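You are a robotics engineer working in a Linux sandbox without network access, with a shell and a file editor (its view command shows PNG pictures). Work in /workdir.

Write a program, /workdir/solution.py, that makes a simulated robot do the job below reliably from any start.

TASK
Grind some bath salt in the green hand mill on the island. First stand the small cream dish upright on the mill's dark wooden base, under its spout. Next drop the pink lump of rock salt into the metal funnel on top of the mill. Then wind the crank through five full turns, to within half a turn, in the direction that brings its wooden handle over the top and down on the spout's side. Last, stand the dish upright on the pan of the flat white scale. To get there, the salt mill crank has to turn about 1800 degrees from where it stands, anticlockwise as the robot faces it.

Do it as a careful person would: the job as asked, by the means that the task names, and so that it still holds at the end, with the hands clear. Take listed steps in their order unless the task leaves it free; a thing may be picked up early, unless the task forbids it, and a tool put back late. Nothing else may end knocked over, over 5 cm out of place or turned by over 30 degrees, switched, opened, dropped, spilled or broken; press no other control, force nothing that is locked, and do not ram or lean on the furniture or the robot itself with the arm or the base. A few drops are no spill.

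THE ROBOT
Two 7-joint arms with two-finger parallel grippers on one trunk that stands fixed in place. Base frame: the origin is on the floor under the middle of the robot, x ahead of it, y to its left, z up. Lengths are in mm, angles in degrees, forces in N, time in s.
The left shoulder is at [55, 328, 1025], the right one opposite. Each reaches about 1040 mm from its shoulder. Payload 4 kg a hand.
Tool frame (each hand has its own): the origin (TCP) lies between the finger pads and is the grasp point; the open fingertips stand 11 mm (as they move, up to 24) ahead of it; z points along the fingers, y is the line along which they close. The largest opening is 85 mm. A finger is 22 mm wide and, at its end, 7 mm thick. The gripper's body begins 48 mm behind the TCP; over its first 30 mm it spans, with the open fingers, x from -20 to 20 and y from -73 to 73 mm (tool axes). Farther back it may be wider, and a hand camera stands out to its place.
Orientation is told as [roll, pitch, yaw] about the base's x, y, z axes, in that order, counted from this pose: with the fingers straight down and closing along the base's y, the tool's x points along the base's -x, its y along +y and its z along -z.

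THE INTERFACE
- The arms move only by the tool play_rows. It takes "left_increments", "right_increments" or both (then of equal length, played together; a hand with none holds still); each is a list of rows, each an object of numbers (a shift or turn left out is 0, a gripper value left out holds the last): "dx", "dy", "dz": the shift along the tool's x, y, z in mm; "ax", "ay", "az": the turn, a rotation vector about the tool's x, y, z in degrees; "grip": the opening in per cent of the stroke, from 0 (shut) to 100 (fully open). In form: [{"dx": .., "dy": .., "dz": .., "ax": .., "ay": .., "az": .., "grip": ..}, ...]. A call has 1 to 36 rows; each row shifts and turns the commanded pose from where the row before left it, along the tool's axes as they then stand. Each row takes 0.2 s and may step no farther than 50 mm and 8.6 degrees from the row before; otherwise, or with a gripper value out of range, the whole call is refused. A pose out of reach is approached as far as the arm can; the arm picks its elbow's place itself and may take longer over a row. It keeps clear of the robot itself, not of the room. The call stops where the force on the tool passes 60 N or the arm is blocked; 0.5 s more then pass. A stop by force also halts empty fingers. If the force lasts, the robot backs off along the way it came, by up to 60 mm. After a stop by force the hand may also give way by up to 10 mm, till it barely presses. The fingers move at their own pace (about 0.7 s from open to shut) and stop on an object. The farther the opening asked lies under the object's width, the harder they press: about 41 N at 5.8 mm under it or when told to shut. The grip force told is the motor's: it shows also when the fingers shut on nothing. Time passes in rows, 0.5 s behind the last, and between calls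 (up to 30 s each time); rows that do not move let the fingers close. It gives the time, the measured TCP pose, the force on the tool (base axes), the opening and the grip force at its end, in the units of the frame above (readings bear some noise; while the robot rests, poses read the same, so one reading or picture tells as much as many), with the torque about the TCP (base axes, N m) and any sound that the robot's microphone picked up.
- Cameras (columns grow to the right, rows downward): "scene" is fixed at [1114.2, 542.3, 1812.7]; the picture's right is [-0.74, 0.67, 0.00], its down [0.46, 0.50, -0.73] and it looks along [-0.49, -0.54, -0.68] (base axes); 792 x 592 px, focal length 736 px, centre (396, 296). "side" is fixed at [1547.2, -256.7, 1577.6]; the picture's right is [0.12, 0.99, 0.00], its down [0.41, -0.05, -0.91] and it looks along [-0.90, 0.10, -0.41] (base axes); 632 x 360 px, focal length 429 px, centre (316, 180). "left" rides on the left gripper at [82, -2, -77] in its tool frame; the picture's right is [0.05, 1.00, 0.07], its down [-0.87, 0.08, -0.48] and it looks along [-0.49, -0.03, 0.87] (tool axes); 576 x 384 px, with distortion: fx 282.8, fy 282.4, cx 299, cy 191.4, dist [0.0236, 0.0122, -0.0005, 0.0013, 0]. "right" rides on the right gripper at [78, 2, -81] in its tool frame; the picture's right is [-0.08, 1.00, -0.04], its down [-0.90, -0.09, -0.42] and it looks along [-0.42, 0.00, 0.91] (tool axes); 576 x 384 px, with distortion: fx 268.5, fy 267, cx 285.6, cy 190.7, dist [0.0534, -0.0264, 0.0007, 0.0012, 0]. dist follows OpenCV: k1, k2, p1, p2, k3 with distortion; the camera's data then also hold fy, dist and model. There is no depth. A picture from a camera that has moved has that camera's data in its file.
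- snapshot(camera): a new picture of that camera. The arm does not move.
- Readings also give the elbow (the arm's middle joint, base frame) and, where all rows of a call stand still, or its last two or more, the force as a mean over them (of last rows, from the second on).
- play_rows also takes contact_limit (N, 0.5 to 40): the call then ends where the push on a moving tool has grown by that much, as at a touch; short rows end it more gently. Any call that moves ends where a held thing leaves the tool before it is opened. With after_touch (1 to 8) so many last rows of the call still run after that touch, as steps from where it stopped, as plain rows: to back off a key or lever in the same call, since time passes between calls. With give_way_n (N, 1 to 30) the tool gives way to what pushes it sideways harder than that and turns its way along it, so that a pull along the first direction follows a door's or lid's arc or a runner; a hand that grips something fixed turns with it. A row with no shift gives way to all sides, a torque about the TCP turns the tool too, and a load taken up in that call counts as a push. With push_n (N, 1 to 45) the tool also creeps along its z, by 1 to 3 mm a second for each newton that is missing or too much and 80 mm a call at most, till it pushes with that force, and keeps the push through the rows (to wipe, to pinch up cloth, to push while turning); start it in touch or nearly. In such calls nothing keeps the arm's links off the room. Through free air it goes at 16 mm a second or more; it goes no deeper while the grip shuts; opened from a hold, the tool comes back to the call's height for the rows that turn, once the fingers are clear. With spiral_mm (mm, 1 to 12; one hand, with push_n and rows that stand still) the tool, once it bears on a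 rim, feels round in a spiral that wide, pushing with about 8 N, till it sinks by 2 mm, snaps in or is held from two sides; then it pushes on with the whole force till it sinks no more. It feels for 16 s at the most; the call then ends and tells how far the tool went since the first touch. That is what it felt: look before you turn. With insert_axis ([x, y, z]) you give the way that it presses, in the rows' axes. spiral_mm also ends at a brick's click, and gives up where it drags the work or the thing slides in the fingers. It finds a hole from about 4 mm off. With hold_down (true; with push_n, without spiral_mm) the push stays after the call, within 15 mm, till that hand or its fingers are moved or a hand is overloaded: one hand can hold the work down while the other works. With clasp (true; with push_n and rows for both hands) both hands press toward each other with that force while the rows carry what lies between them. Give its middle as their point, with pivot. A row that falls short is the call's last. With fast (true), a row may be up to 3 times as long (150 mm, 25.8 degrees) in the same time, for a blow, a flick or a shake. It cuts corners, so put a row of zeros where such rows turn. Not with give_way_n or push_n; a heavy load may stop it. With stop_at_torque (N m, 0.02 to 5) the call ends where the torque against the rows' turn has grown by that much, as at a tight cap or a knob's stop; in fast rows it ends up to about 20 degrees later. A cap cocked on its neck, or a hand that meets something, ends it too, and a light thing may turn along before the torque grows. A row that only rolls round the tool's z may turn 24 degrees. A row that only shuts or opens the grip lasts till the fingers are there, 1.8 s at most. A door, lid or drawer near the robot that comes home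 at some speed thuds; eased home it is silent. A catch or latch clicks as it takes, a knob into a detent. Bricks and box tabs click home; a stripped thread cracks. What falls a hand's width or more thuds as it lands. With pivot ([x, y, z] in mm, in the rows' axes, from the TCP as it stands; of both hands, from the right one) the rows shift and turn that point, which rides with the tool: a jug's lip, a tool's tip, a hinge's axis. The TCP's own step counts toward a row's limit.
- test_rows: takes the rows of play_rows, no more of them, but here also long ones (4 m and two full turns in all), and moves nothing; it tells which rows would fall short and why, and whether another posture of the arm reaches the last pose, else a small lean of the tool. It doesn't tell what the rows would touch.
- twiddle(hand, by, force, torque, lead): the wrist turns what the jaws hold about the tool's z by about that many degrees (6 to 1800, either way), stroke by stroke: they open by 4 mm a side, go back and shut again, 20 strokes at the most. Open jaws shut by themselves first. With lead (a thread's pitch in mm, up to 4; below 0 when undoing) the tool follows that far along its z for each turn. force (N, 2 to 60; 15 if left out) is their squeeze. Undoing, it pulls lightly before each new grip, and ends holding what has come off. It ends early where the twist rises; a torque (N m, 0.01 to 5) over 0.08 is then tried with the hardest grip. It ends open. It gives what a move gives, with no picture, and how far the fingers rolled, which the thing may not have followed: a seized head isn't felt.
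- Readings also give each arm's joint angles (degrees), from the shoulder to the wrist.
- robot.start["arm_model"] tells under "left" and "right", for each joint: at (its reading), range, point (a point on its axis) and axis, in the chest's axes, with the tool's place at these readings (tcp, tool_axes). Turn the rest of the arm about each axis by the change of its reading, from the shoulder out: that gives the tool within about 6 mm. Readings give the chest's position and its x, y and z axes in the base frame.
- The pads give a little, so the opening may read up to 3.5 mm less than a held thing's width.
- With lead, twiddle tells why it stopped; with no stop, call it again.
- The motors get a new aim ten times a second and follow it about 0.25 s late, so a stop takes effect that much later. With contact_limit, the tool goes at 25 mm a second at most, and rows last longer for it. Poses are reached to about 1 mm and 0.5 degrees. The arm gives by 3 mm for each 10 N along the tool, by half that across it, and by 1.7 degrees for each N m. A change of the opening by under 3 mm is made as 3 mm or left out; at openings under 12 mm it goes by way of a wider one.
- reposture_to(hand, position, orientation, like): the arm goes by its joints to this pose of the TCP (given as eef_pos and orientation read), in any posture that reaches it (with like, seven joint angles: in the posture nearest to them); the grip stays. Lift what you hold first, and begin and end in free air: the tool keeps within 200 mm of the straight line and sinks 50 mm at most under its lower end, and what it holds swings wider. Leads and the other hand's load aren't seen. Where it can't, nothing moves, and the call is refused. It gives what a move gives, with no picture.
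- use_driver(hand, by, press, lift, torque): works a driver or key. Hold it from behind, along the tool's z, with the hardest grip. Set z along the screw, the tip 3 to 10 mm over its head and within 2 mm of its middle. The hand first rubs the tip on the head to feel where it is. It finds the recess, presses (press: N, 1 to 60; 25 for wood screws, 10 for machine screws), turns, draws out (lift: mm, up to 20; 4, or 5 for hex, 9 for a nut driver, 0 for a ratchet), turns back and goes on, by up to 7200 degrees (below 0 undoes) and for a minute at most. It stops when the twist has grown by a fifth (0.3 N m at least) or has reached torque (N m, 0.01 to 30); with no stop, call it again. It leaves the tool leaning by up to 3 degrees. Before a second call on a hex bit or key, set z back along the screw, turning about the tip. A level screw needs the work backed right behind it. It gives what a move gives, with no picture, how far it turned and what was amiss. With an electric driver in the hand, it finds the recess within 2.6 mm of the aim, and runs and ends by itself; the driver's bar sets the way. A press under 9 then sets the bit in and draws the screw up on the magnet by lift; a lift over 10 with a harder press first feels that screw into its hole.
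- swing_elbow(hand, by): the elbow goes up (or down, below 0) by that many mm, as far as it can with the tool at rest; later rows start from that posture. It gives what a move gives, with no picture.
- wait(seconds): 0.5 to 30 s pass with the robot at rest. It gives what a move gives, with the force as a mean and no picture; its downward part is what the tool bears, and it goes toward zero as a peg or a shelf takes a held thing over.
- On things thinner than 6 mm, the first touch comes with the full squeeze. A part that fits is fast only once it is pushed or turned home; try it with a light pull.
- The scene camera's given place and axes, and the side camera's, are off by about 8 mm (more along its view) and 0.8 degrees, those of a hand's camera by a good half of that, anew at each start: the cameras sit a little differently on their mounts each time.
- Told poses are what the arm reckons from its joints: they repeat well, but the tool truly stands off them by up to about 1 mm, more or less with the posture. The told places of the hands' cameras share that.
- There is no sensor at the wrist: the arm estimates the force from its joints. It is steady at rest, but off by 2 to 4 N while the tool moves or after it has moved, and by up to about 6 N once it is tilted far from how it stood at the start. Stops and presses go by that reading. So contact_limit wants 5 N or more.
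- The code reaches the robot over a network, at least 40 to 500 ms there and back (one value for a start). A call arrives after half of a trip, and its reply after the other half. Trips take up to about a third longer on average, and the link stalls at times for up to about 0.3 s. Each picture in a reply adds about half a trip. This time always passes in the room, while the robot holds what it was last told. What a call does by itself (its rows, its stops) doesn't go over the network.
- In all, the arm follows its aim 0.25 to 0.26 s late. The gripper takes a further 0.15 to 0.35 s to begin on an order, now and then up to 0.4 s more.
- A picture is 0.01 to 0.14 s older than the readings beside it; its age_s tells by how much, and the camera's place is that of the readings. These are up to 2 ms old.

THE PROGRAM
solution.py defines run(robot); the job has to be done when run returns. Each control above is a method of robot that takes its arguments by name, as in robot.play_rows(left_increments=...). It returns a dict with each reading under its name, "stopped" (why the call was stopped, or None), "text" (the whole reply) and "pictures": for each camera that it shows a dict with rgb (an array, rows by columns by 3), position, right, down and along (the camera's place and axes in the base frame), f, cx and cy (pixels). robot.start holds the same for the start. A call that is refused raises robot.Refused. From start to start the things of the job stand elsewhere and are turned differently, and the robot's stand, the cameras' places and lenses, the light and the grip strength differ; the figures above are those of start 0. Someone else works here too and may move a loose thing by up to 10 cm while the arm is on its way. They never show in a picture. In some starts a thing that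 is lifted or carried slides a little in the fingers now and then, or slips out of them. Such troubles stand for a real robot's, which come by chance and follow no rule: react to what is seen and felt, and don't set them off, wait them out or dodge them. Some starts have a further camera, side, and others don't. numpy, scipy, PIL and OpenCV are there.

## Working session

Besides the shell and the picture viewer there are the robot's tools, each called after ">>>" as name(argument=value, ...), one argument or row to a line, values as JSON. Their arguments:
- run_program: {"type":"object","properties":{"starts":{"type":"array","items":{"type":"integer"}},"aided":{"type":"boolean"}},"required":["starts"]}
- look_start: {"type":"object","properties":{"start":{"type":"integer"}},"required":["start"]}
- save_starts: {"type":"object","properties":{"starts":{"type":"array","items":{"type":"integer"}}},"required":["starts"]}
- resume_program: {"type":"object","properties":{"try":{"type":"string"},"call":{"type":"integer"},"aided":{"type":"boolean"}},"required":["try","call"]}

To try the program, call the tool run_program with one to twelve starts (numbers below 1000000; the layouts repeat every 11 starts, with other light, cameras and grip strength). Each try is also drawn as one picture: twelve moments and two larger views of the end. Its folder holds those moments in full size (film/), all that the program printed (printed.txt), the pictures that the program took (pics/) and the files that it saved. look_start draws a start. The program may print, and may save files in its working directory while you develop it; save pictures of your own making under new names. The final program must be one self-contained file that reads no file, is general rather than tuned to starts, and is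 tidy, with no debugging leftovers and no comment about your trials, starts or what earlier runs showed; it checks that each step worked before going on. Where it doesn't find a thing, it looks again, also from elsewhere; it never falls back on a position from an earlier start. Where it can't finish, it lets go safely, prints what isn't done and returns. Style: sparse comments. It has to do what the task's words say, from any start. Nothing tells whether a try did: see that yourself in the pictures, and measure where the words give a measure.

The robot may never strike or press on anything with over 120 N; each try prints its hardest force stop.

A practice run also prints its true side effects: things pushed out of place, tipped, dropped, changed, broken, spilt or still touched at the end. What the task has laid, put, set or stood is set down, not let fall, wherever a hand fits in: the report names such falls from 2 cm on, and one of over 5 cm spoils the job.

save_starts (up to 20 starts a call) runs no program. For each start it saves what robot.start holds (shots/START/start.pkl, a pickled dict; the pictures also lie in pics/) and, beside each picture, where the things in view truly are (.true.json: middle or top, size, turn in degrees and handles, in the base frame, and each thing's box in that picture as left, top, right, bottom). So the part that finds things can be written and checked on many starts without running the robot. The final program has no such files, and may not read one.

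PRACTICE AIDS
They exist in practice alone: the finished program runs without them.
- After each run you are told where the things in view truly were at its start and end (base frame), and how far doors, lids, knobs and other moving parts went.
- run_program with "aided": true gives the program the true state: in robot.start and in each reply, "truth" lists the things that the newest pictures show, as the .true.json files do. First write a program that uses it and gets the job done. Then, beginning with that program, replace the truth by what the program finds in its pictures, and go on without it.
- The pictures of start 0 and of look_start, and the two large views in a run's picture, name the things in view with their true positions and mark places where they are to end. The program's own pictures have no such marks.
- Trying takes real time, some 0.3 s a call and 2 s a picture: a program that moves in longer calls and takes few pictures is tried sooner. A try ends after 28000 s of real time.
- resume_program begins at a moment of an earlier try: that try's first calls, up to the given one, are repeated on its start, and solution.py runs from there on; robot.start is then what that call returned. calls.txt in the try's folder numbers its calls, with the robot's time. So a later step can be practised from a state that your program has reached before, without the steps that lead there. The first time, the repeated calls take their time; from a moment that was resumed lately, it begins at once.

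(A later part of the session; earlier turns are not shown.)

View /workdir/v/a.png

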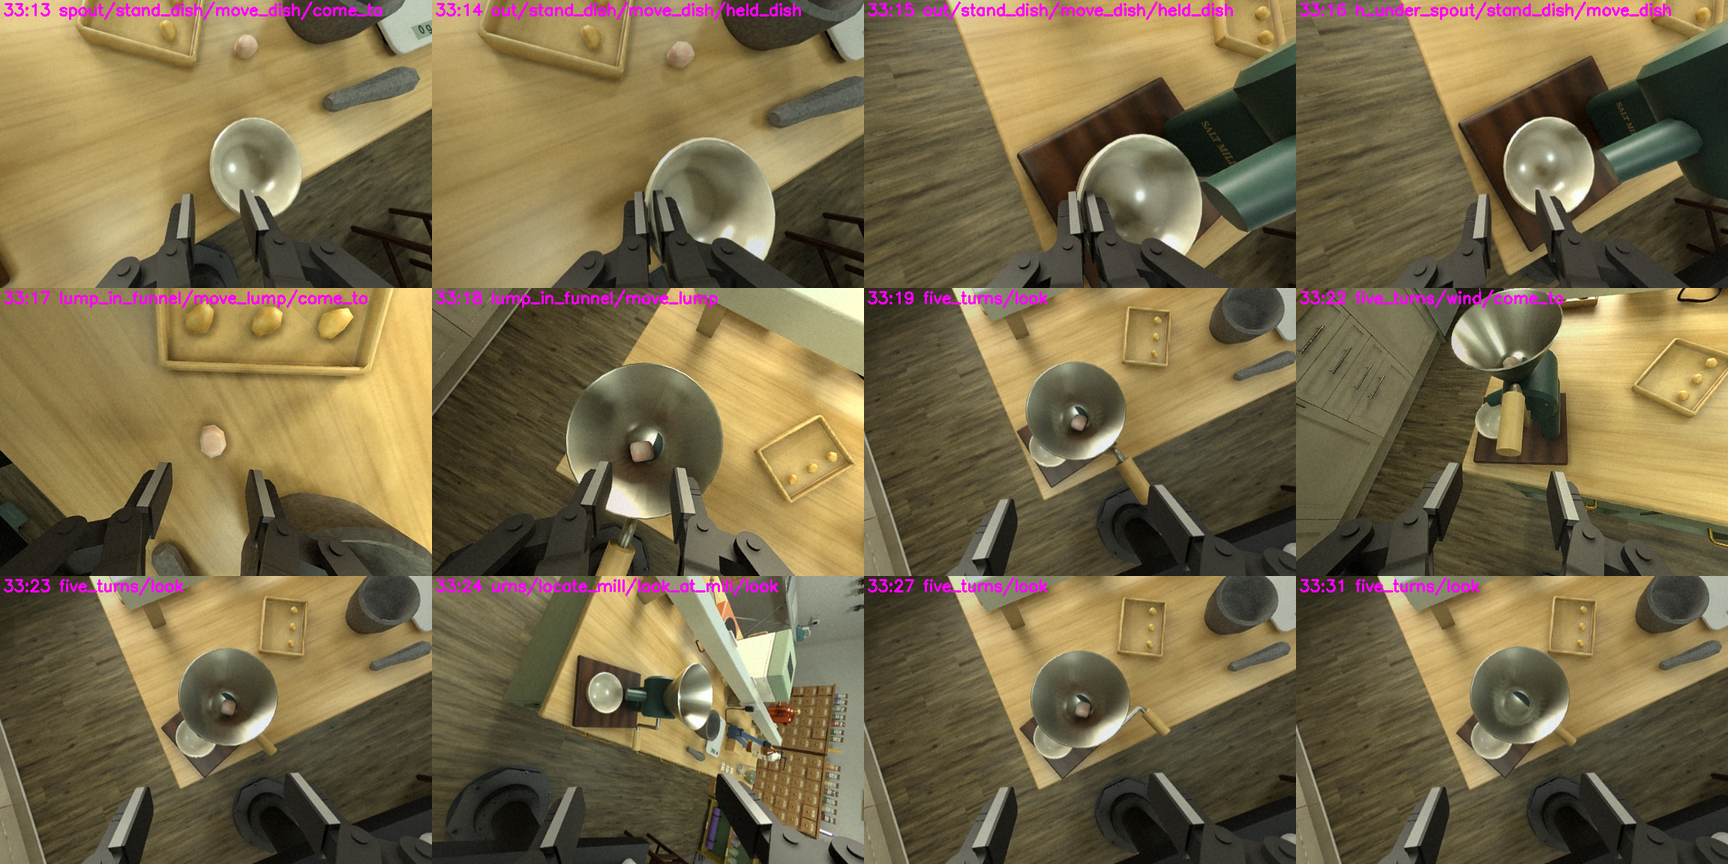

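```bash
cd /workdir; sed -n '/^crank/,$p' runs/005_start2/printed.txt | grep '^   [0-9]' | sed -n 3,18p | cut -c1-150; grep '^crank' runs/005_start2/printed.txt; grep -n -E ' 2(7[6-9]|8[0-9]|90)\.' runs/008_start33/calls.txt | cut -c1-200; ls runs/008_start33
```

```text
   127.3 R 10 [590.9, -213.2, 1156.4] F [1.1, -0.7, 3.3] T [0.28, 0.68, -0.03] w 60.0 0.0 q [22, 11, -19, 108, 81, 57, 146]  
   129.3 R 6 [633.4, -228.8, 1134.3] F [-2.0, -1.2, 3.1] T [0.18, 0.41, -0.09] w 60.0 0.1 q [19, 16, -17, 106, 85, 52, 143]  
   132.4 R 3 [633.5, -229.0, 1133.8] F [-2.4, -2.8, 1.5] T [0.18, 0.43, 0.04] w 21.6 15.0 q [19, 16, -17, 106, 85, 52, 143]  {'left_mean force': [0.49
   134.1 R 5 [597.4, -177.1, 1115.8] F [1.5, -2.9, 6.6] T [-0.03, 0.39, -0.12] w 21.6 16.0 q [27, 18, -20, 108, 85, 62, 136]  
   135.7 R 5 [581.0, -153.5, 1043.5] F [-0.1, -4.2, 7.5] T [0.36, 0.54, 0.13] w 21.6 15.6 q [31, 26, -21, 114, 92, 66, 121]  
   137.4 R 5 [596.2, -175.1, 981.7] F [-0.8, -1.8, 9.4] T [0.16, 0.42, 0.07] w 21.6 14.9 q [29, 33, -18, 118, 100, 64, 110]  
   139.0 R 5 [631.1, -226.0, 950.3] F [-1.3, 3.5, 5.3] T [0.24, 0.56, -0.16] w 21.6 14.6 q [22, 36, -15, 120, 112, 60, 103]  
   141.2 R 5 [670.8, -284.8, 973.1] F [3.9, -0.5, 0.0] T [0.22, 0.41, -0.28] w 21.6 14.9 q [14, 33, -12, 117, 118, 51, 108]  
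   142.8 R 5 [682.6, -302.8, 1046.6] F [-5.5, -2.2, 1.3] T [0.21, 0.14, 0.05] w 21.6 15.9 q [12, 24, -10, 112, 108, 42, 123]  
   144.9 R 5 [669.6, -280.8, 1106.5] F [-3.9, -4.9, 1.6] T [0.54, 0.31, 0.19] w 21.6 15.2 q [14, 18, -12, 108, 94, 44, 138]  
   146.6 R 5 [634.7, -229.2, 1136.0] F [1.8, -5.3, -4.0] T [0.32, 0.52, 0.09] w 21.6 15.9 q [20, 15, -15, 106, 85, 51, 143]  
   149.9 R 9 [580.3, -150.9, 1051.0] F [0.9, 0.3, 7.1] T [0.34, 0.54, 0.13] w 21.6 14.9 q [33, 24, -18, 113, 90, 64, 123]  
   152.8 R 9 [631.2, -226.7, 948.6] F [-2.1, 3.7, -0.3] T [0.11, 0.16, -0.01] w 21.2 14.6 q [23, 36, -13, 120, 112, 59, 103]  
   155.8 R 9 [682.8, -306.4, 1048.5] F [-5.0, -1.3, -0.6] T [0.22, -0.01, -0.12] w 21.6 15.4 q [13, 24, -8, 112, 108, 42, 122]  
   158.2 R 9 [636.5, -231.0, 1132.9] F [2.8, -6.2, -1.6] T [0.53, 0.34, 0.22] w 21.6 14.6 q [22, 16, -13, 106, 85, 51, 143]  
   163.9 R 36 [654.7, -260.9, 958.3] F [-3.6, -3.1, -5.6] T [0.13, 0.28, 0.02] w 21.6 14.4 q [20, 35, -10, 119, 117, 54, 103] stopped in row 21 (right
crank 30.0 60.0 180.0 24.97390381027475 23.33769711814851
131:131 276.7 s play_rows
132:132 277.9 s wait
133:133 278.1 s snapshot
134:134 279.1 s play_rows
135:135 282.1 s play_rows
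136:136 284.1 s play_rows
137:137 286.6 s play_rows
138:138 289.0 s play_rows
139:139 290.9 s play_rows
calls.txt
film
film.png
pics
printed.txt
shots.pkl
solution.py
```

```bash
cd /workdir && cat build.sh && wc -l src/*.py && cat src/a_head.py src/a_shapes.py src/b_arm.py
```

```text
cd /workdir/src; cat a_head.py a_shapes.py b_arm.py c_view.py d_find.py e_scene.py f_job.py > /tmp/all.py
if [ "$1" = final ]; then grep -v '#DBG' /tmp/all.py > ../solution.py; else cat /tmp/all.py dbg.py > ../solution.py; fi
cat /tmp/all.py dbg.py > ../devsol.py
  114 src/a_head.py
  144 src/a_shapes.py
  284 src/b_arm.py
   44 src/base0.py
  140 src/c_view.py
  216 src/d_find.py
   25 src/dbg.py
   25 src/e1.py
   30 src/e2.py
   36 src/e3.py
   73 src/e4.py
   41 src/e5.py
  153 src/e_scene.py
  305 src/f_job.py
   12 src/kin0.py
   41 src/old_solids.py
 1683 total
"""Grind bath salt: dish under the spout, lump in the funnel, five turns, dish on the scale."""
import itertools
import math

import cv2
import numpy as np
from scipy import ndimage
from scipy.optimize import least_squares
from scipy.spatial.transform import Rotation

HANDS = ("left", "right")
UP = np.array([0.0, 0.0, 1.0])
FINGERS_DOWN = np.diag([-1.0, 1.0, -1.0])
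STROKE = 85.0


class Trouble(Exception):
    """A step did not work."""


class NoWay(Trouble):
    """No clear path was found, and nothing has moved."""


# ---------------------------------------------------------------- geometry

def norm(v):
    return np.linalg.norm(v, axis=-1)


def unit(v):
    v = np.asarray(v, float)
    return v / np.maximum(norm(v), 1e-9)[..., None]


def heading(degrees):
    a = np.radians(degrees)
    return np.stack([np.cos(a), np.sin(a), np.zeros_like(a)], -1)


def bearing(v):
    return np.degrees(np.arctan2(v[..., 1], v[..., 0]))


def wrap(degrees):
    return (degrees + 180.0) % 360.0 - 180.0


def turn(axis, degrees):
    """4 x 4 turns about one axis through the origin."""
    x, y, z = unit(axis)
    k = np.array([[0, -z, y, 0], [z, 0, -x, 0], [-y, x, 0, 0], [0, 0, 0, 0]])
    a = np.radians(np.asarray(degrees, float))[..., None, None]
    return np.eye(4) + np.sin(a) * k + (1 - np.cos(a)) * (k @ k)


def shift(v):
    v = np.asarray(v, float)
    pose = np.tile(np.eye(4), v.shape[:-1] + (1, 1))
    pose[..., :3, 3] = v
    return pose


def make_pose(position, axes):
    pose = shift(np.broadcast_to(position, axes.shape[:-1]))
    pose[..., :3, :3] = axes
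    return pose


def place_of(pose):
    return pose[..., :3, 3]


def tilt_of(pose):
    return np.degrees(np.arccos(np.clip(pose[..., 2, 2], -1, 1)))


def apply(pose, points):
    """Points (n x 3) taken through one pose or through each of many."""
    return np.asarray(points, float) @ np.swapaxes(pose[..., :3, :3], -1, -2) + pose[..., None, :3, 3]


def rotation_vector(matrix):
    flat = Rotation.from_matrix(matrix[..., :3, :3].reshape(-1, 3, 3)).as_rotvec(degrees=True)
    return flat.reshape(matrix.shape[:-2] + (3,))


def between(a, b, step, angle):
    """Evenly spaced poses after a, up to b."""
    move, spin = place_of(b) - place_of(a), rotation_vector(a[:3, :3].T @ b[:3, :3])
    count = max(1, math.ceil(norm(move) / step), math.ceil(norm(spin) / angle))
    share = np.arange(1, count + 1) / count
    return shift(share[:, None] * move) @ a @ turn(spin, share * norm(spin))


def densify(poses, step, angle):
    return np.concatenate([between(a, b, step, angle) for a, b in zip(poses[:-1], poses[1:])])


def through(start, vias, end):
    """Broken lines from the start through each row of vias to the end."""
    knots = np.broadcast_arrays(start, *np.swapaxes(vias, 0, 1), end)
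    legs = [np.linspace(a, b, 12, endpoint=False, axis=1) for a, b in zip(knots, knots[1:])]
    return np.concatenate([*legs, knots[-1][:, None]], 1)


def combinations(*values):
    return np.array(list(itertools.product(*values)), float).T


def lattice(low, high, step):
    return np.stack(np.meshgrid(*(np.arange(a, b, step, float) for a, b in zip(low, high)), indexing="ij"), -1)


# ---------------------------------------------------------------- shapes
# A solid is called with points and gives their signed distance from it.

def outside(*gaps):
    return np.sqrt(sum(np.maximum(g, 0) ** 2 for g in gaps)) + np.minimum(np.maximum.reduce(gaps), 0)


def distance_to(solids, points):
    nearest = np.full(points.shape[:-1], 1e3)
    for solid in solids:
        nearest = np.minimum(nearest, solid(points))
    return nearest


def line(a, b):
    return np.linspace(a, b, 2 + int(1.5 * norm(np.subtract(b, a)) ** 0.5))


class Box:
    def __init__(self, low, high):
        self.ends = np.array([low, high], float)

    def __call__(self, points):
        gap = np.abs(points - self.ends.mean(0)) - np.ptp(self.ends, axis=0) / 2
        return outside(gap[..., 0], gap[..., 1], gap[..., 2])

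    def curves(self, eye):
        corners = np.unique(combinations(*self.ends.T).T, axis=0)
        return [line(a, b) for a, b in itertools.combinations(corners, 2) if (a != b).sum() == 1]


class Cone:
    def __init__(self, a, b, radius_a, radius_b=None):
        self.a, self.b = np.array(a, float), np.array(b, float)
        self.radii = np.array([radius_a, radius_b or radius_a], float)
        self.length, self.axis = norm(self.b - self.a), unit(self.b - self.a)
        self.slope = (self.radii[1] - self.radii[0]) / self.length

    def __call__(self, points):
        offset = points - self.a
        along = offset @ self.axis
        across = np.sqrt(np.maximum(np.einsum("...i,...i", offset, offset) - along ** 2, 0))
        side = across - self.radii[0] - self.slope * np.clip(along, 0, self.length)
        return outside(side / math.hypot(1, self.slope), np.abs(along - self.length / 2) - self.length / 2)

    def curves(self, eye):
        """Both rims and the two lines along which the eye grazes the side."""
        offset = eye - self.a
        sideways = unit(np.cross(self.axis, offset + 1e-3))
        toward = np.cross(sideways, self.axis)
        graze = (self.radii[0] + self.slope * (offset @ self.axis)) / (offset @ toward)

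        def rims(angles):
            spokes = np.outer(np.cos(angles), toward) + np.outer(np.sin(angles), sideways)
            return [self.a + self.radii[0] * spokes, self.b + self.radii[1] * spokes]

        sides = zip(*rims(math.acos(graze) * np.array([-1, 1]))) if abs(graze) < 1 else []
        return rims(np.linspace(0, 2 * np.pi, int(8 * self.radii.max() ** 0.5))) + [line(a, b) for a, b in sides]


class Thing:
    """Parts at a pose; marks are the curves to look for, where they differ from the parts' own."""

    def __init__(self, parts, pose, marks=None, size=1.0):
        self.parts, self.pose, self.marks, self.size = parts, pose, marks, size

    def __call__(self, points):
        return self.size * distance_to(self.parts, self.local(points))

    def local(self, points):
        return (points - self.place) @ self.pose[:3, :3] / self.size

    def at(self, points):
        return self.size * np.asarray(points, float) @ self.pose[:3, :3].T + self.place

    @property
    def place(self):
        return place_of(self.pose)

    def moved(self, pose):
        return Thing(self.parts, pose, self.marks, self.size)

    def edges(self, eye, screens=()):
        """Points on the edges that the eye sees, and the edges' directions."""
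        tails, heads = self.at(segments(self.marks or sum((part.curves(self.local(eye)) for part in self.parts), [])))
        points = (heads + tails) / 2
        seen = in_sight(points, eye, [self, *screens])
        return points[seen], unit(heads - tails)[seen]


def segments(curves):
    return np.concatenate([[curve[:-1], curve[1:]] for curve in curves], 1)


def in_sight(points, eye, screens):
    steps = np.linspace(1, 18, 22)[:, None] ** 2
    return distance_to(screens, points[..., None, :] + steps * unit(eye - points)[..., None, :]).min(-1) > -0.3


def ring(centre, radius):
    return centre + radius * heading(np.linspace(0, 360, int(9 * radius ** 0.5)))


def rectangle(centre, half, trim=0.0):
    corners = centre + np.array([[-1, -1, 0], [1, -1, 0], [1, 1, 0], [-1, 1, 0], [-1, -1, 0]]) * [*half, 0]
    return [line(a + trim * unit(b - a), b - trim * unit(b - a)) for a, b in zip(corners, corners[1:])]


# The mill's x runs along its shaft toward the handle, and its spout points along -y.
SHAFT = np.array([0.0, 40.0, 152.0])
THROW = 90.0
STAND = np.array([0.0, -43.0, 16.0])
BASE = Box([-84, -99, 0], [84, 99, 15.5])
FUNNEL = Cone([0, 25.5, 190], [0, 25.5, 256], 25, 62)
DRUM = Cone(SHAFT - [45, 0, 0], SHAFT + [45, 0, 0], 40)
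HOUSING = [DRUM, Box([-30, 45, 16], [30, 83, 140]), Cone([0, 10, 140], [0, -35, 118], 11)]
MILL = [BASE, FUNNEL, *HOUSING]
MILL_MARKS = [ring(FUNNEL.b, FUNNEL.radii[1]), *rectangle(STAND * UP, BASE.ends[1, :2])]
HANDLE = Cone([84, 0, THROW], [142, 0, THROW], 11)
CRANK = [HANDLE, Cone([45, 0, 0], [70, 0, 0], 5), Cone([70, 0, 0], [70, 0, THROW], 4.5)]
SWEEP = Cone([45, 0, 0], [142, 0, 0], THROW + 11)

RIM = np.array([48.0, 0.0, 40.0])
DISH = [Cone([0, 0, 0], [0, 0, 18], 27, 42), Cone([0, 0, 18], RIM * UP, 42, RIM[0])]
DISH_MARKS = [ring(RIM * UP, RIM[0])]

LUMP = [Cone([0, 0, -10], [0, 0, 10], 13)]

PAN = np.array([0.0, 18.0, 18.0])
SCALE = [Box([-85, -110, 0], [85, 110, 18])]
SCALE_MARKS = [*rectangle(PAN * UP, (85, 110), 16), *rectangle([0, -83, 18], (29, 11.5)), ring([55, -85, 18], 9)]

RAIL = [Box([-800, -30, 90], [700, 30, 160])]
RAIL_MARKS = [np.linspace([-700, y, z], [500, y, z], 25) for y, z in ((-30, 90), (-30, 160), (30, 160))]

PAD_MARKS = [line(a, b) * [1, side, 1] for side in (-1, 1) for a, b in (
    ([-11, 42.7, -24], [-11, 42.7, 2]), ([11, 44.1, -24], [11, 44.1, 2]), ([11, 49.3, -24], [11, 49.3, 2]),
    ([-7, 42.5, 8.3], [7, 42.5, 8.3]), ([11, 44.5, -28.1], [11, 49, -28.1]), ([11, 44, 6.3], [11, 49, 6.3]))]


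def funnel_wall(points):
    return np.maximum(FUNNEL(points), -2 - Cone(FUNNEL.a, 3 * FUNNEL.b - 2 * FUNNEL.a, 25, 136)(points))


# ---------------------------------------------------------------- the arms

def fingertip(opening):
    """How far the fingertips stand ahead of the TCP."""
    return math.sqrt(57.0 ** 2 - (opening / 2 - 5.5) ** 2) - 32.4


def hand_balls(opening):
    """Balls (x, y, z, radius) that cover the hand, in the tool frame."""
    pad, tip = opening / 2, fingertip(opening)
    knuckle = np.array([55 + 7 * opening / STROKE, -63 - 24 * opening / STROKE])
    joint = np.array([pad + 25, tip - 51])
    balls = [(0, 0, -72, 30), (0, 0, -100, 44), (0, 0, -135, 44), (0, 0, -175, 48), (0, 0, -220, 50),
             (0, 0, -265, 56), (87, 0, -94, 29), (60, 0, -115, 18), (-46, 0, -120, 27)]
    for side in (-1, 1):
        balls += [(x, side * (pad + 3.5), tip - 4, 4.5) for x in (-7.5, 7.5)]
        balls += [(x, side * (pad + 5), tip - 22, 7) for x in (-6, 6)]
        balls += [(x, side * (pad + 9), tip - 46, 10) for x in (-11, 11)]
        balls += [(0, side * y, z, 14) for y, z in np.linspace(joint - [4, 0], knuckle - [4, 0], 3)]
        balls.append((58, side * 28, -152, 26))
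    return np.array(balls, float)


class Arm:
    """Kinematics of one arm; every method takes batches."""

    def __init__(self, start, hand):
        model = start["arm_model"][hand]
        chest = make_pose(start["chest position"], np.array(start["chest axes"], float).T)
        self.hand = hand
        self.limits = np.array(model["range"], float)
        self.zero = np.array(model["at"], float)
        self.points = apply(chest, model["point"])
        self.axes = unit(np.array(model["axis"]) @ chest[:3, :3].T)
        self.tool = chest @ make_pose(model["tcp"], np.array(model["tool_axes"], float).T)
        tool, points, axes = self.forward(np.zeros(7))
        self.signs = np.round(axes.sum(-1))
        self.shoulder = np.append(points[0, :2], points[1, 2])
        self.lengths = np.diff([*points[[1, 3, 5], 2], tool[2, 3]])
        self.upright = make_pose(np.zeros(3), tool[:3, :3])
        self.parked = self.posture(40 if hand == "left" else -40, 0, 62, 88)

    def forward(self, joints):
        """The tool's pose, and each joint's point and axis."""
        link = shift(np.zeros(joints.shape[:-1] + (3,)))
        points, axes = [], []
        for i, (point, axis) in enumerate(zip(self.points, self.axes)):
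            points.append(link[..., :3, :3] @ point + place_of(link))
            axes.append(link[..., :3, :3] @ axis)
            step = turn(axis, joints[..., i] - self.zero[i])
            step[..., :3, 3] = point - step[..., :3, :3] @ point
            link = link @ step
        return link @ self.tool, np.stack(points, -2), np.stack(axes, -2)

    def follow(self, joints, pose, rounds=3):
        """The least change of the joints that reaches the pose, and by how far it misses."""
        for left in range(rounds, -1, -1):
            tool, points, axes = self.forward(joints)
            spin = 0.5 * np.cross(tool[..., :3, :3], pose[..., :3, :3], axis=-2).sum(-1)
            error = np.concatenate([(place_of(pose) - place_of(tool)) / 1000, spin], -1)
            if not left:
                return joints, 1000 * norm(error)
            rates = np.concatenate([np.cross(axes, place_of(tool)[..., None, :] - points) / 1000, axes], -1)
            square = np.swapaxes(rates, -1, -2) @ rates + 1e-5 * np.eye(6)
            change = np.degrees(rates @ np.linalg.solve(square, error[..., None]))[..., 0]
            joints = joints + np.clip(change, -25, 25)

    def track(self, joints, paths):
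        """Joints and spare travel along paths of poses (... x steps x 4 x 4)."""
        joints = np.broadcast_to(joints, paths.shape[:-3] + (7,))
        trail, spare = [], []
        for i in range(paths.shape[-3]):
            joints, miss = self.follow(joints, paths[..., i, :, :])
            trail.append(joints)
            spare.append(self.spare(joints, miss))
        return np.stack(trail, -2), np.stack(spare, -1)

    def inverse(self, pose):
        """Elbow-up joints for the pose, and their spare travel."""
        upper, fore, hand = self.lengths
        wrist = place_of(pose) - hand * pose[..., :3, 2] - self.shoulder
        cosine = (norm(wrist) ** 2 - upper ** 2 - fore ** 2) / (2 * upper * fore)
        elbow = np.arccos(np.clip(cosine, -0.9, 0.995))
        lean = np.arccos(unit(wrist)[..., 2]) - np.arctan2(fore * np.sin(elbow), upper + fore * np.cos(elbow))
        forearm = turn(UP, bearing(wrist)) @ turn([0, 1, 0], np.degrees(lean + elbow))
        rest = np.swapaxes(forearm, -1, -2) @ pose @ self.upright.T
        twist = bearing(rest[..., :2, 2])
        way = np.where(np.abs(twist) > 115, -1.0, 1.0)
        joints = self.signs * np.stack([
            bearing(wrist), np.degrees(lean), np.zeros_like(lean), np.degrees(elbow),
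            wrap(twist + 90 * (1 - way)), way * np.degrees(np.arccos(np.clip(rest[..., 2, 2], -1, 1))),
            np.degrees(np.arctan2(way * rest[..., 2, 1], -way * rest[..., 2, 0]))], -1)
        joints, miss = self.follow(joints, pose, 2)
        return joints, self.spare(joints, miss)

    def spare(self, joints, miss=0.0):
        """Degrees left to the nearest joint's end; an almost straight elbow counts as an end."""
        left = np.minimum(joints - self.limits[:, 0], self.limits[:, 1] - joints).min(-1)
        return np.where(miss < 2.0, np.minimum(left, (joints[..., 3] - 14) / 2), -99.0)

    def balls(self, joints, hold):
        """Centres and radii of balls that cover the hand, its load and the arm."""
        tool, points, _ = self.forward(joints)
        local = np.vstack([hand_balls(hold.opening), hold.balls])
        shoulder, elbow, wrist = (points[..., i, None, :] for i in (1, 3, 5))
        share = np.linspace(0, 1, 6)[:, None]
        limbs = np.concatenate([wrist + share * (elbow - wrist), elbow + share[1:4] * (shoulder - elbow)], -2)
        return (np.concatenate([apply(tool, local[:, :3]), limbs], -2),
                np.append(local[:, 3], np.full(limbs.shape[-2], 72.0)))

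    def gaps(self, joints, solids, opening):
        centres, radii = self.balls(joints, Hold(opening))
        return distance_to(solids, centres) - radii

    def posture(self, facing, lean, elbow, wrist):
        return self.signs * np.array([facing, lean, 0, elbow, 0, wrist, 0], float)


class Driver:
    """Moves the arms and keeps the newest readings."""

    def __init__(self, robot):
        self.robot = robot
        self.state = robot.start
        self.arms = {hand: Arm(robot.start, hand) for hand in HANDS}
        self.random = np.random.default_rng(0)

    def pose(self, hand):
        axes = Rotation.from_euler("xyz", self.state[f"{hand}_orientation"], degrees=True).as_matrix()
        return make_pose(self.state[f"{hand}_eef_pos"], axes @ FINGERS_DOWN)

    def joints(self, hand):
        return np.array(self.state[f"{hand}_joint angles"], float)

    def opening(self, hand):
        return float(np.clip(self.state[f"{hand}_grip_width"], 0, STROKE))

    def force(self, hand):
        return np.array(self.state[f"{hand}_wrist_force"], float)

    def rest(self, seconds=0.5):
        self.state = self.robot.wait(seconds=seconds)

    def play(self, hand, rows, **options):
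        self.state = self.robot.play_rows(**{f"{hand}_increments": rows}, **options)
        dbg_state(self, hand, len(rows))  #DBG

    def try_move(self, hand, poses, step=35.0, angle=7.0, origin=None, **options):
        """Goes through the poses; tells why it stopped early, or None."""
        origin = self.pose(hand) if origin is None else origin
        path = np.array([origin, *densify([origin, *poses], step, angle)])
        steps = np.linalg.inv(path[:-1]) @ path[1:]
        rows = [dict(zip(("dx", "dy", "dz", "ax", "ay", "az"), map(float, (*move, *spin))))
                for move, spin in zip(place_of(steps), rotation_vector(steps))]
        for first in range(0, len(rows), 36):
            self.play(hand, rows[first:first + 36], **options)
            if self.state["stopped"]:
                return str(self.state["stopped"])
            if any("out of reach" in name for name in self.state):
                return "out of reach"
        return None

    def move(self, hand, poses, step=35.0, angle=7.0, **options):
        stopped = self.try_move(hand, poses, step, angle, **options)
        if stopped:
            raise Trouble(f"the {hand} arm stopped ({stopped})")

    def grip(self, hand, opening):
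        self.play(hand, [{"grip": float(np.clip(100 * opening / STROKE, 0, 100))}, {}, {}])

    def repose(self, hand, joints):
        pose = self.arms[hand].forward(joints)[0]
        angles = Rotation.from_matrix(pose[:3, :3] @ FINGERS_DOWN).as_euler("xyz", degrees=True)
        self.state = self.robot.reposture_to(hand=hand, position=place_of(pose).tolist(),
                                             orientation=angles.tolist(), like=joints.tolist())
        dbg_state(self, hand, 'repose')  #DBG

    def own_body(self, hand):
        """The mast and the other arm, which is parked."""
        other = self.arms[HANDS[hand == "left"]]
        tool, points, _ = other.forward(other.parked)
        corners = [points[0], points[1], points[3], points[5], place_of(tool)]
        limbs = [Cone(a - 50 * unit(b - a), b + 50 * unit(b - a), radius)
                 for a, b, radius in zip(corners, corners[1:], (70, 70, 70, 115))]
        return limbs + [Cone(800 * UP, 1900 * UP, 70)]

    def strain(self, hand, poses, solids, opening):
        """Joints for tool poses, and a cost that grows near joint ends and solids; infinite where it can't be done."""
        arm = self.arms[hand]
        joints, spare = arm.inverse(poses)
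        cost, reached = np.full(spare.shape, np.inf), spare > 3
        gaps = arm.gaps(joints[reached], solids + self.own_body(hand), opening)
        crowding = np.sqrt(np.exp(-np.maximum(gaps, 0) / 6).sum(-1))
        cost[reached] = np.where(gaps.min(-1) > 2, 40 / spare[reached] + 6 * crowding, np.inf)
        return joints, cost

    def faults(self, hand, start, paths, solids, hold, room):
        """How far each path of tool poses falls short of room and of joint travel; near its ends less room will do."""
        arm = self.arms[hand]
        trails, spare = arm.track(start, paths)
        centres, radii = arm.balls(trails, hold)
        gaps = distance_to(solids + self.own_body(hand), centres) - radii
        first, last = (gaps[:, [i]].min(-1, keepdims=True) - 2 + 0.12 * norm(centres - centres[:, [i]]) for i in (0, -1))
        wanted = np.minimum(room, np.minimum(first, np.maximum(last, 0)))
        stiff = np.clip(min(2.5, arm.spare(start) - 1) - spare, 0, 30)
        return (np.maximum(wanted - gaps, 0).max(-1) + stiff).sum(1)

    def best_path(self, hand, start, build, vias, scatter, solids, hold, room):
        """Varies the best vias till the path built from them is free of faults; None if none is."""
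        for share in np.linspace(1, 0.4, 10):
            paths, cost = build(vias)
            faults = self.faults(hand, start, paths, solids, hold, share * room)
            order = np.lexsort((cost, faults))
            if not faults[order[0]]:
                return paths[order[0]]
            vias = vias[np.resize(order[:8], len(vias))]
            vias[8:] += self.random.normal(0, self.random.uniform(0.1, 1, (len(vias) - 8, 1, 1)) * scatter, vias[8:].shape)
        return None

    def run_along(self, hand, path, step, **options):
        kept = [self.pose(hand)]
        for pose, after in zip(path[:-1], path[1:]):
            if len(between(kept[-1], after, step, 7.5)) > 1:
                kept.append(pose)
        self.move(hand, [*kept[1:], path[-1]], step, 7.5, **options)

    def travel(self, hand, goal, solids):
        """Brings the empty hand to the goal's joints without touching the solids."""
        arm, start, count = self.arms[hand], self.joints(hand), 60

        def build(vias):
            trails = through(start, vias, goal)
            return arm.forward(trails)[0], norm(np.diff(trails, axis=1)).sum(1)

        raised = [arm.posture(arm.signs[0] * q[0] + arm.signs[2] * q[2], 0, 65, 85) for q in (start, goal)]
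        vias = [start, goal] + self.random.uniform(0, 0.4, (count, 2, 1)) * [goal - start, start - goal]
        vias[..., :6] += (self.random.uniform(0, 1, (count, 2, 1)) ** 2 * (raised - vias))[..., :6]
        vias[0] = np.linspace(start, goal, 4)[1:3]
        path = self.best_path(hand, start, build, vias, [8, 8, 0, 12, 15, 15, 25], solids, Hold(self.opening(hand)), 45)
        if path is None:
            raise NoWay(f"there is no clear way for the {hand} arm")
        self.run_along(hand, path, 45)

    def park(self, hand, solids):
        parked = self.arms[hand].parked
        if np.abs(self.joints(hand) - parked).max() > 10:
            self.travel(hand, parked, solids)
        if np.abs(self.joints(hand) - parked).max() > 10:
            self.repose(hand, parked)

    def go(self, hand, goal, solids):
        self.park(HANDS[hand == "left"], solids)
        self.travel(hand, goal, solids)

    def carry_path(self, hand, start, hold, goal, solids, worktop):
        """Tool poses that take a held thing to its goal pose, if it can be done low and over the worktop."""
        origin, count = self.arms[hand].forward(start)[0] @ hold.pose, 100
        a, b, spin = place_of(origin), place_of(goal), rotation_vector(goal @ np.linalg.inv(origin))

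        def build(vias):
            trails = through(np.append(a, 0), vias, np.append(b, 1))
            places, axes = trails[..., :3], turn(spin, norm(spin) * trails[..., 3]) @ origin
            height = worktop.local(places)[..., 2]
            risk = 1 + height / 100 + 10 * (worktop(places - (height[..., None] + 30) * UP) > -25)
            cost = (norm(np.diff(places, axis=1)) * risk[:, 1:]).sum(1)
            return make_pose(places, axes[..., :3, :3]) @ np.linalg.inv(hold.pose), cost

        shares = np.sort(np.clip(self.random.uniform([-0.3, 0.1, 0.7], [0.3, 0.9, 1.3], (count, 3)), 0, 1))
        vias = np.dstack([a + shares[..., None] * (b - a), shares])
        detour = self.random.normal(0, 110, (count, 1, 2)) + self.random.normal(0, 70, (count, 3, 2))
        vias[..., :2] += detour * self.random.uniform(0, 1, (count, 1, 1))
        top = max(a[2], b[2]) + self.random.uniform(0, 130, (count, 1))
        vias[..., 2] += np.clip(self.random.uniform(-0.5, 1.5, (count, 3)), 0, 1) * (top - vias[..., 2])
        return self.best_path(hand, start, build, vias, [70, 70, 30, 0.25], solids, hold, 22)


class Hold:
    """The fingers' opening, and the pose and the covering balls of what they hold."""

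    def __init__(self, opening, pose=np.eye(4), balls=np.zeros((0, 4))):
        self.opening, self.pose = opening, pose
        self.balls = np.column_stack([apply(pose, balls[:, :3]), balls[:, 3]])
```

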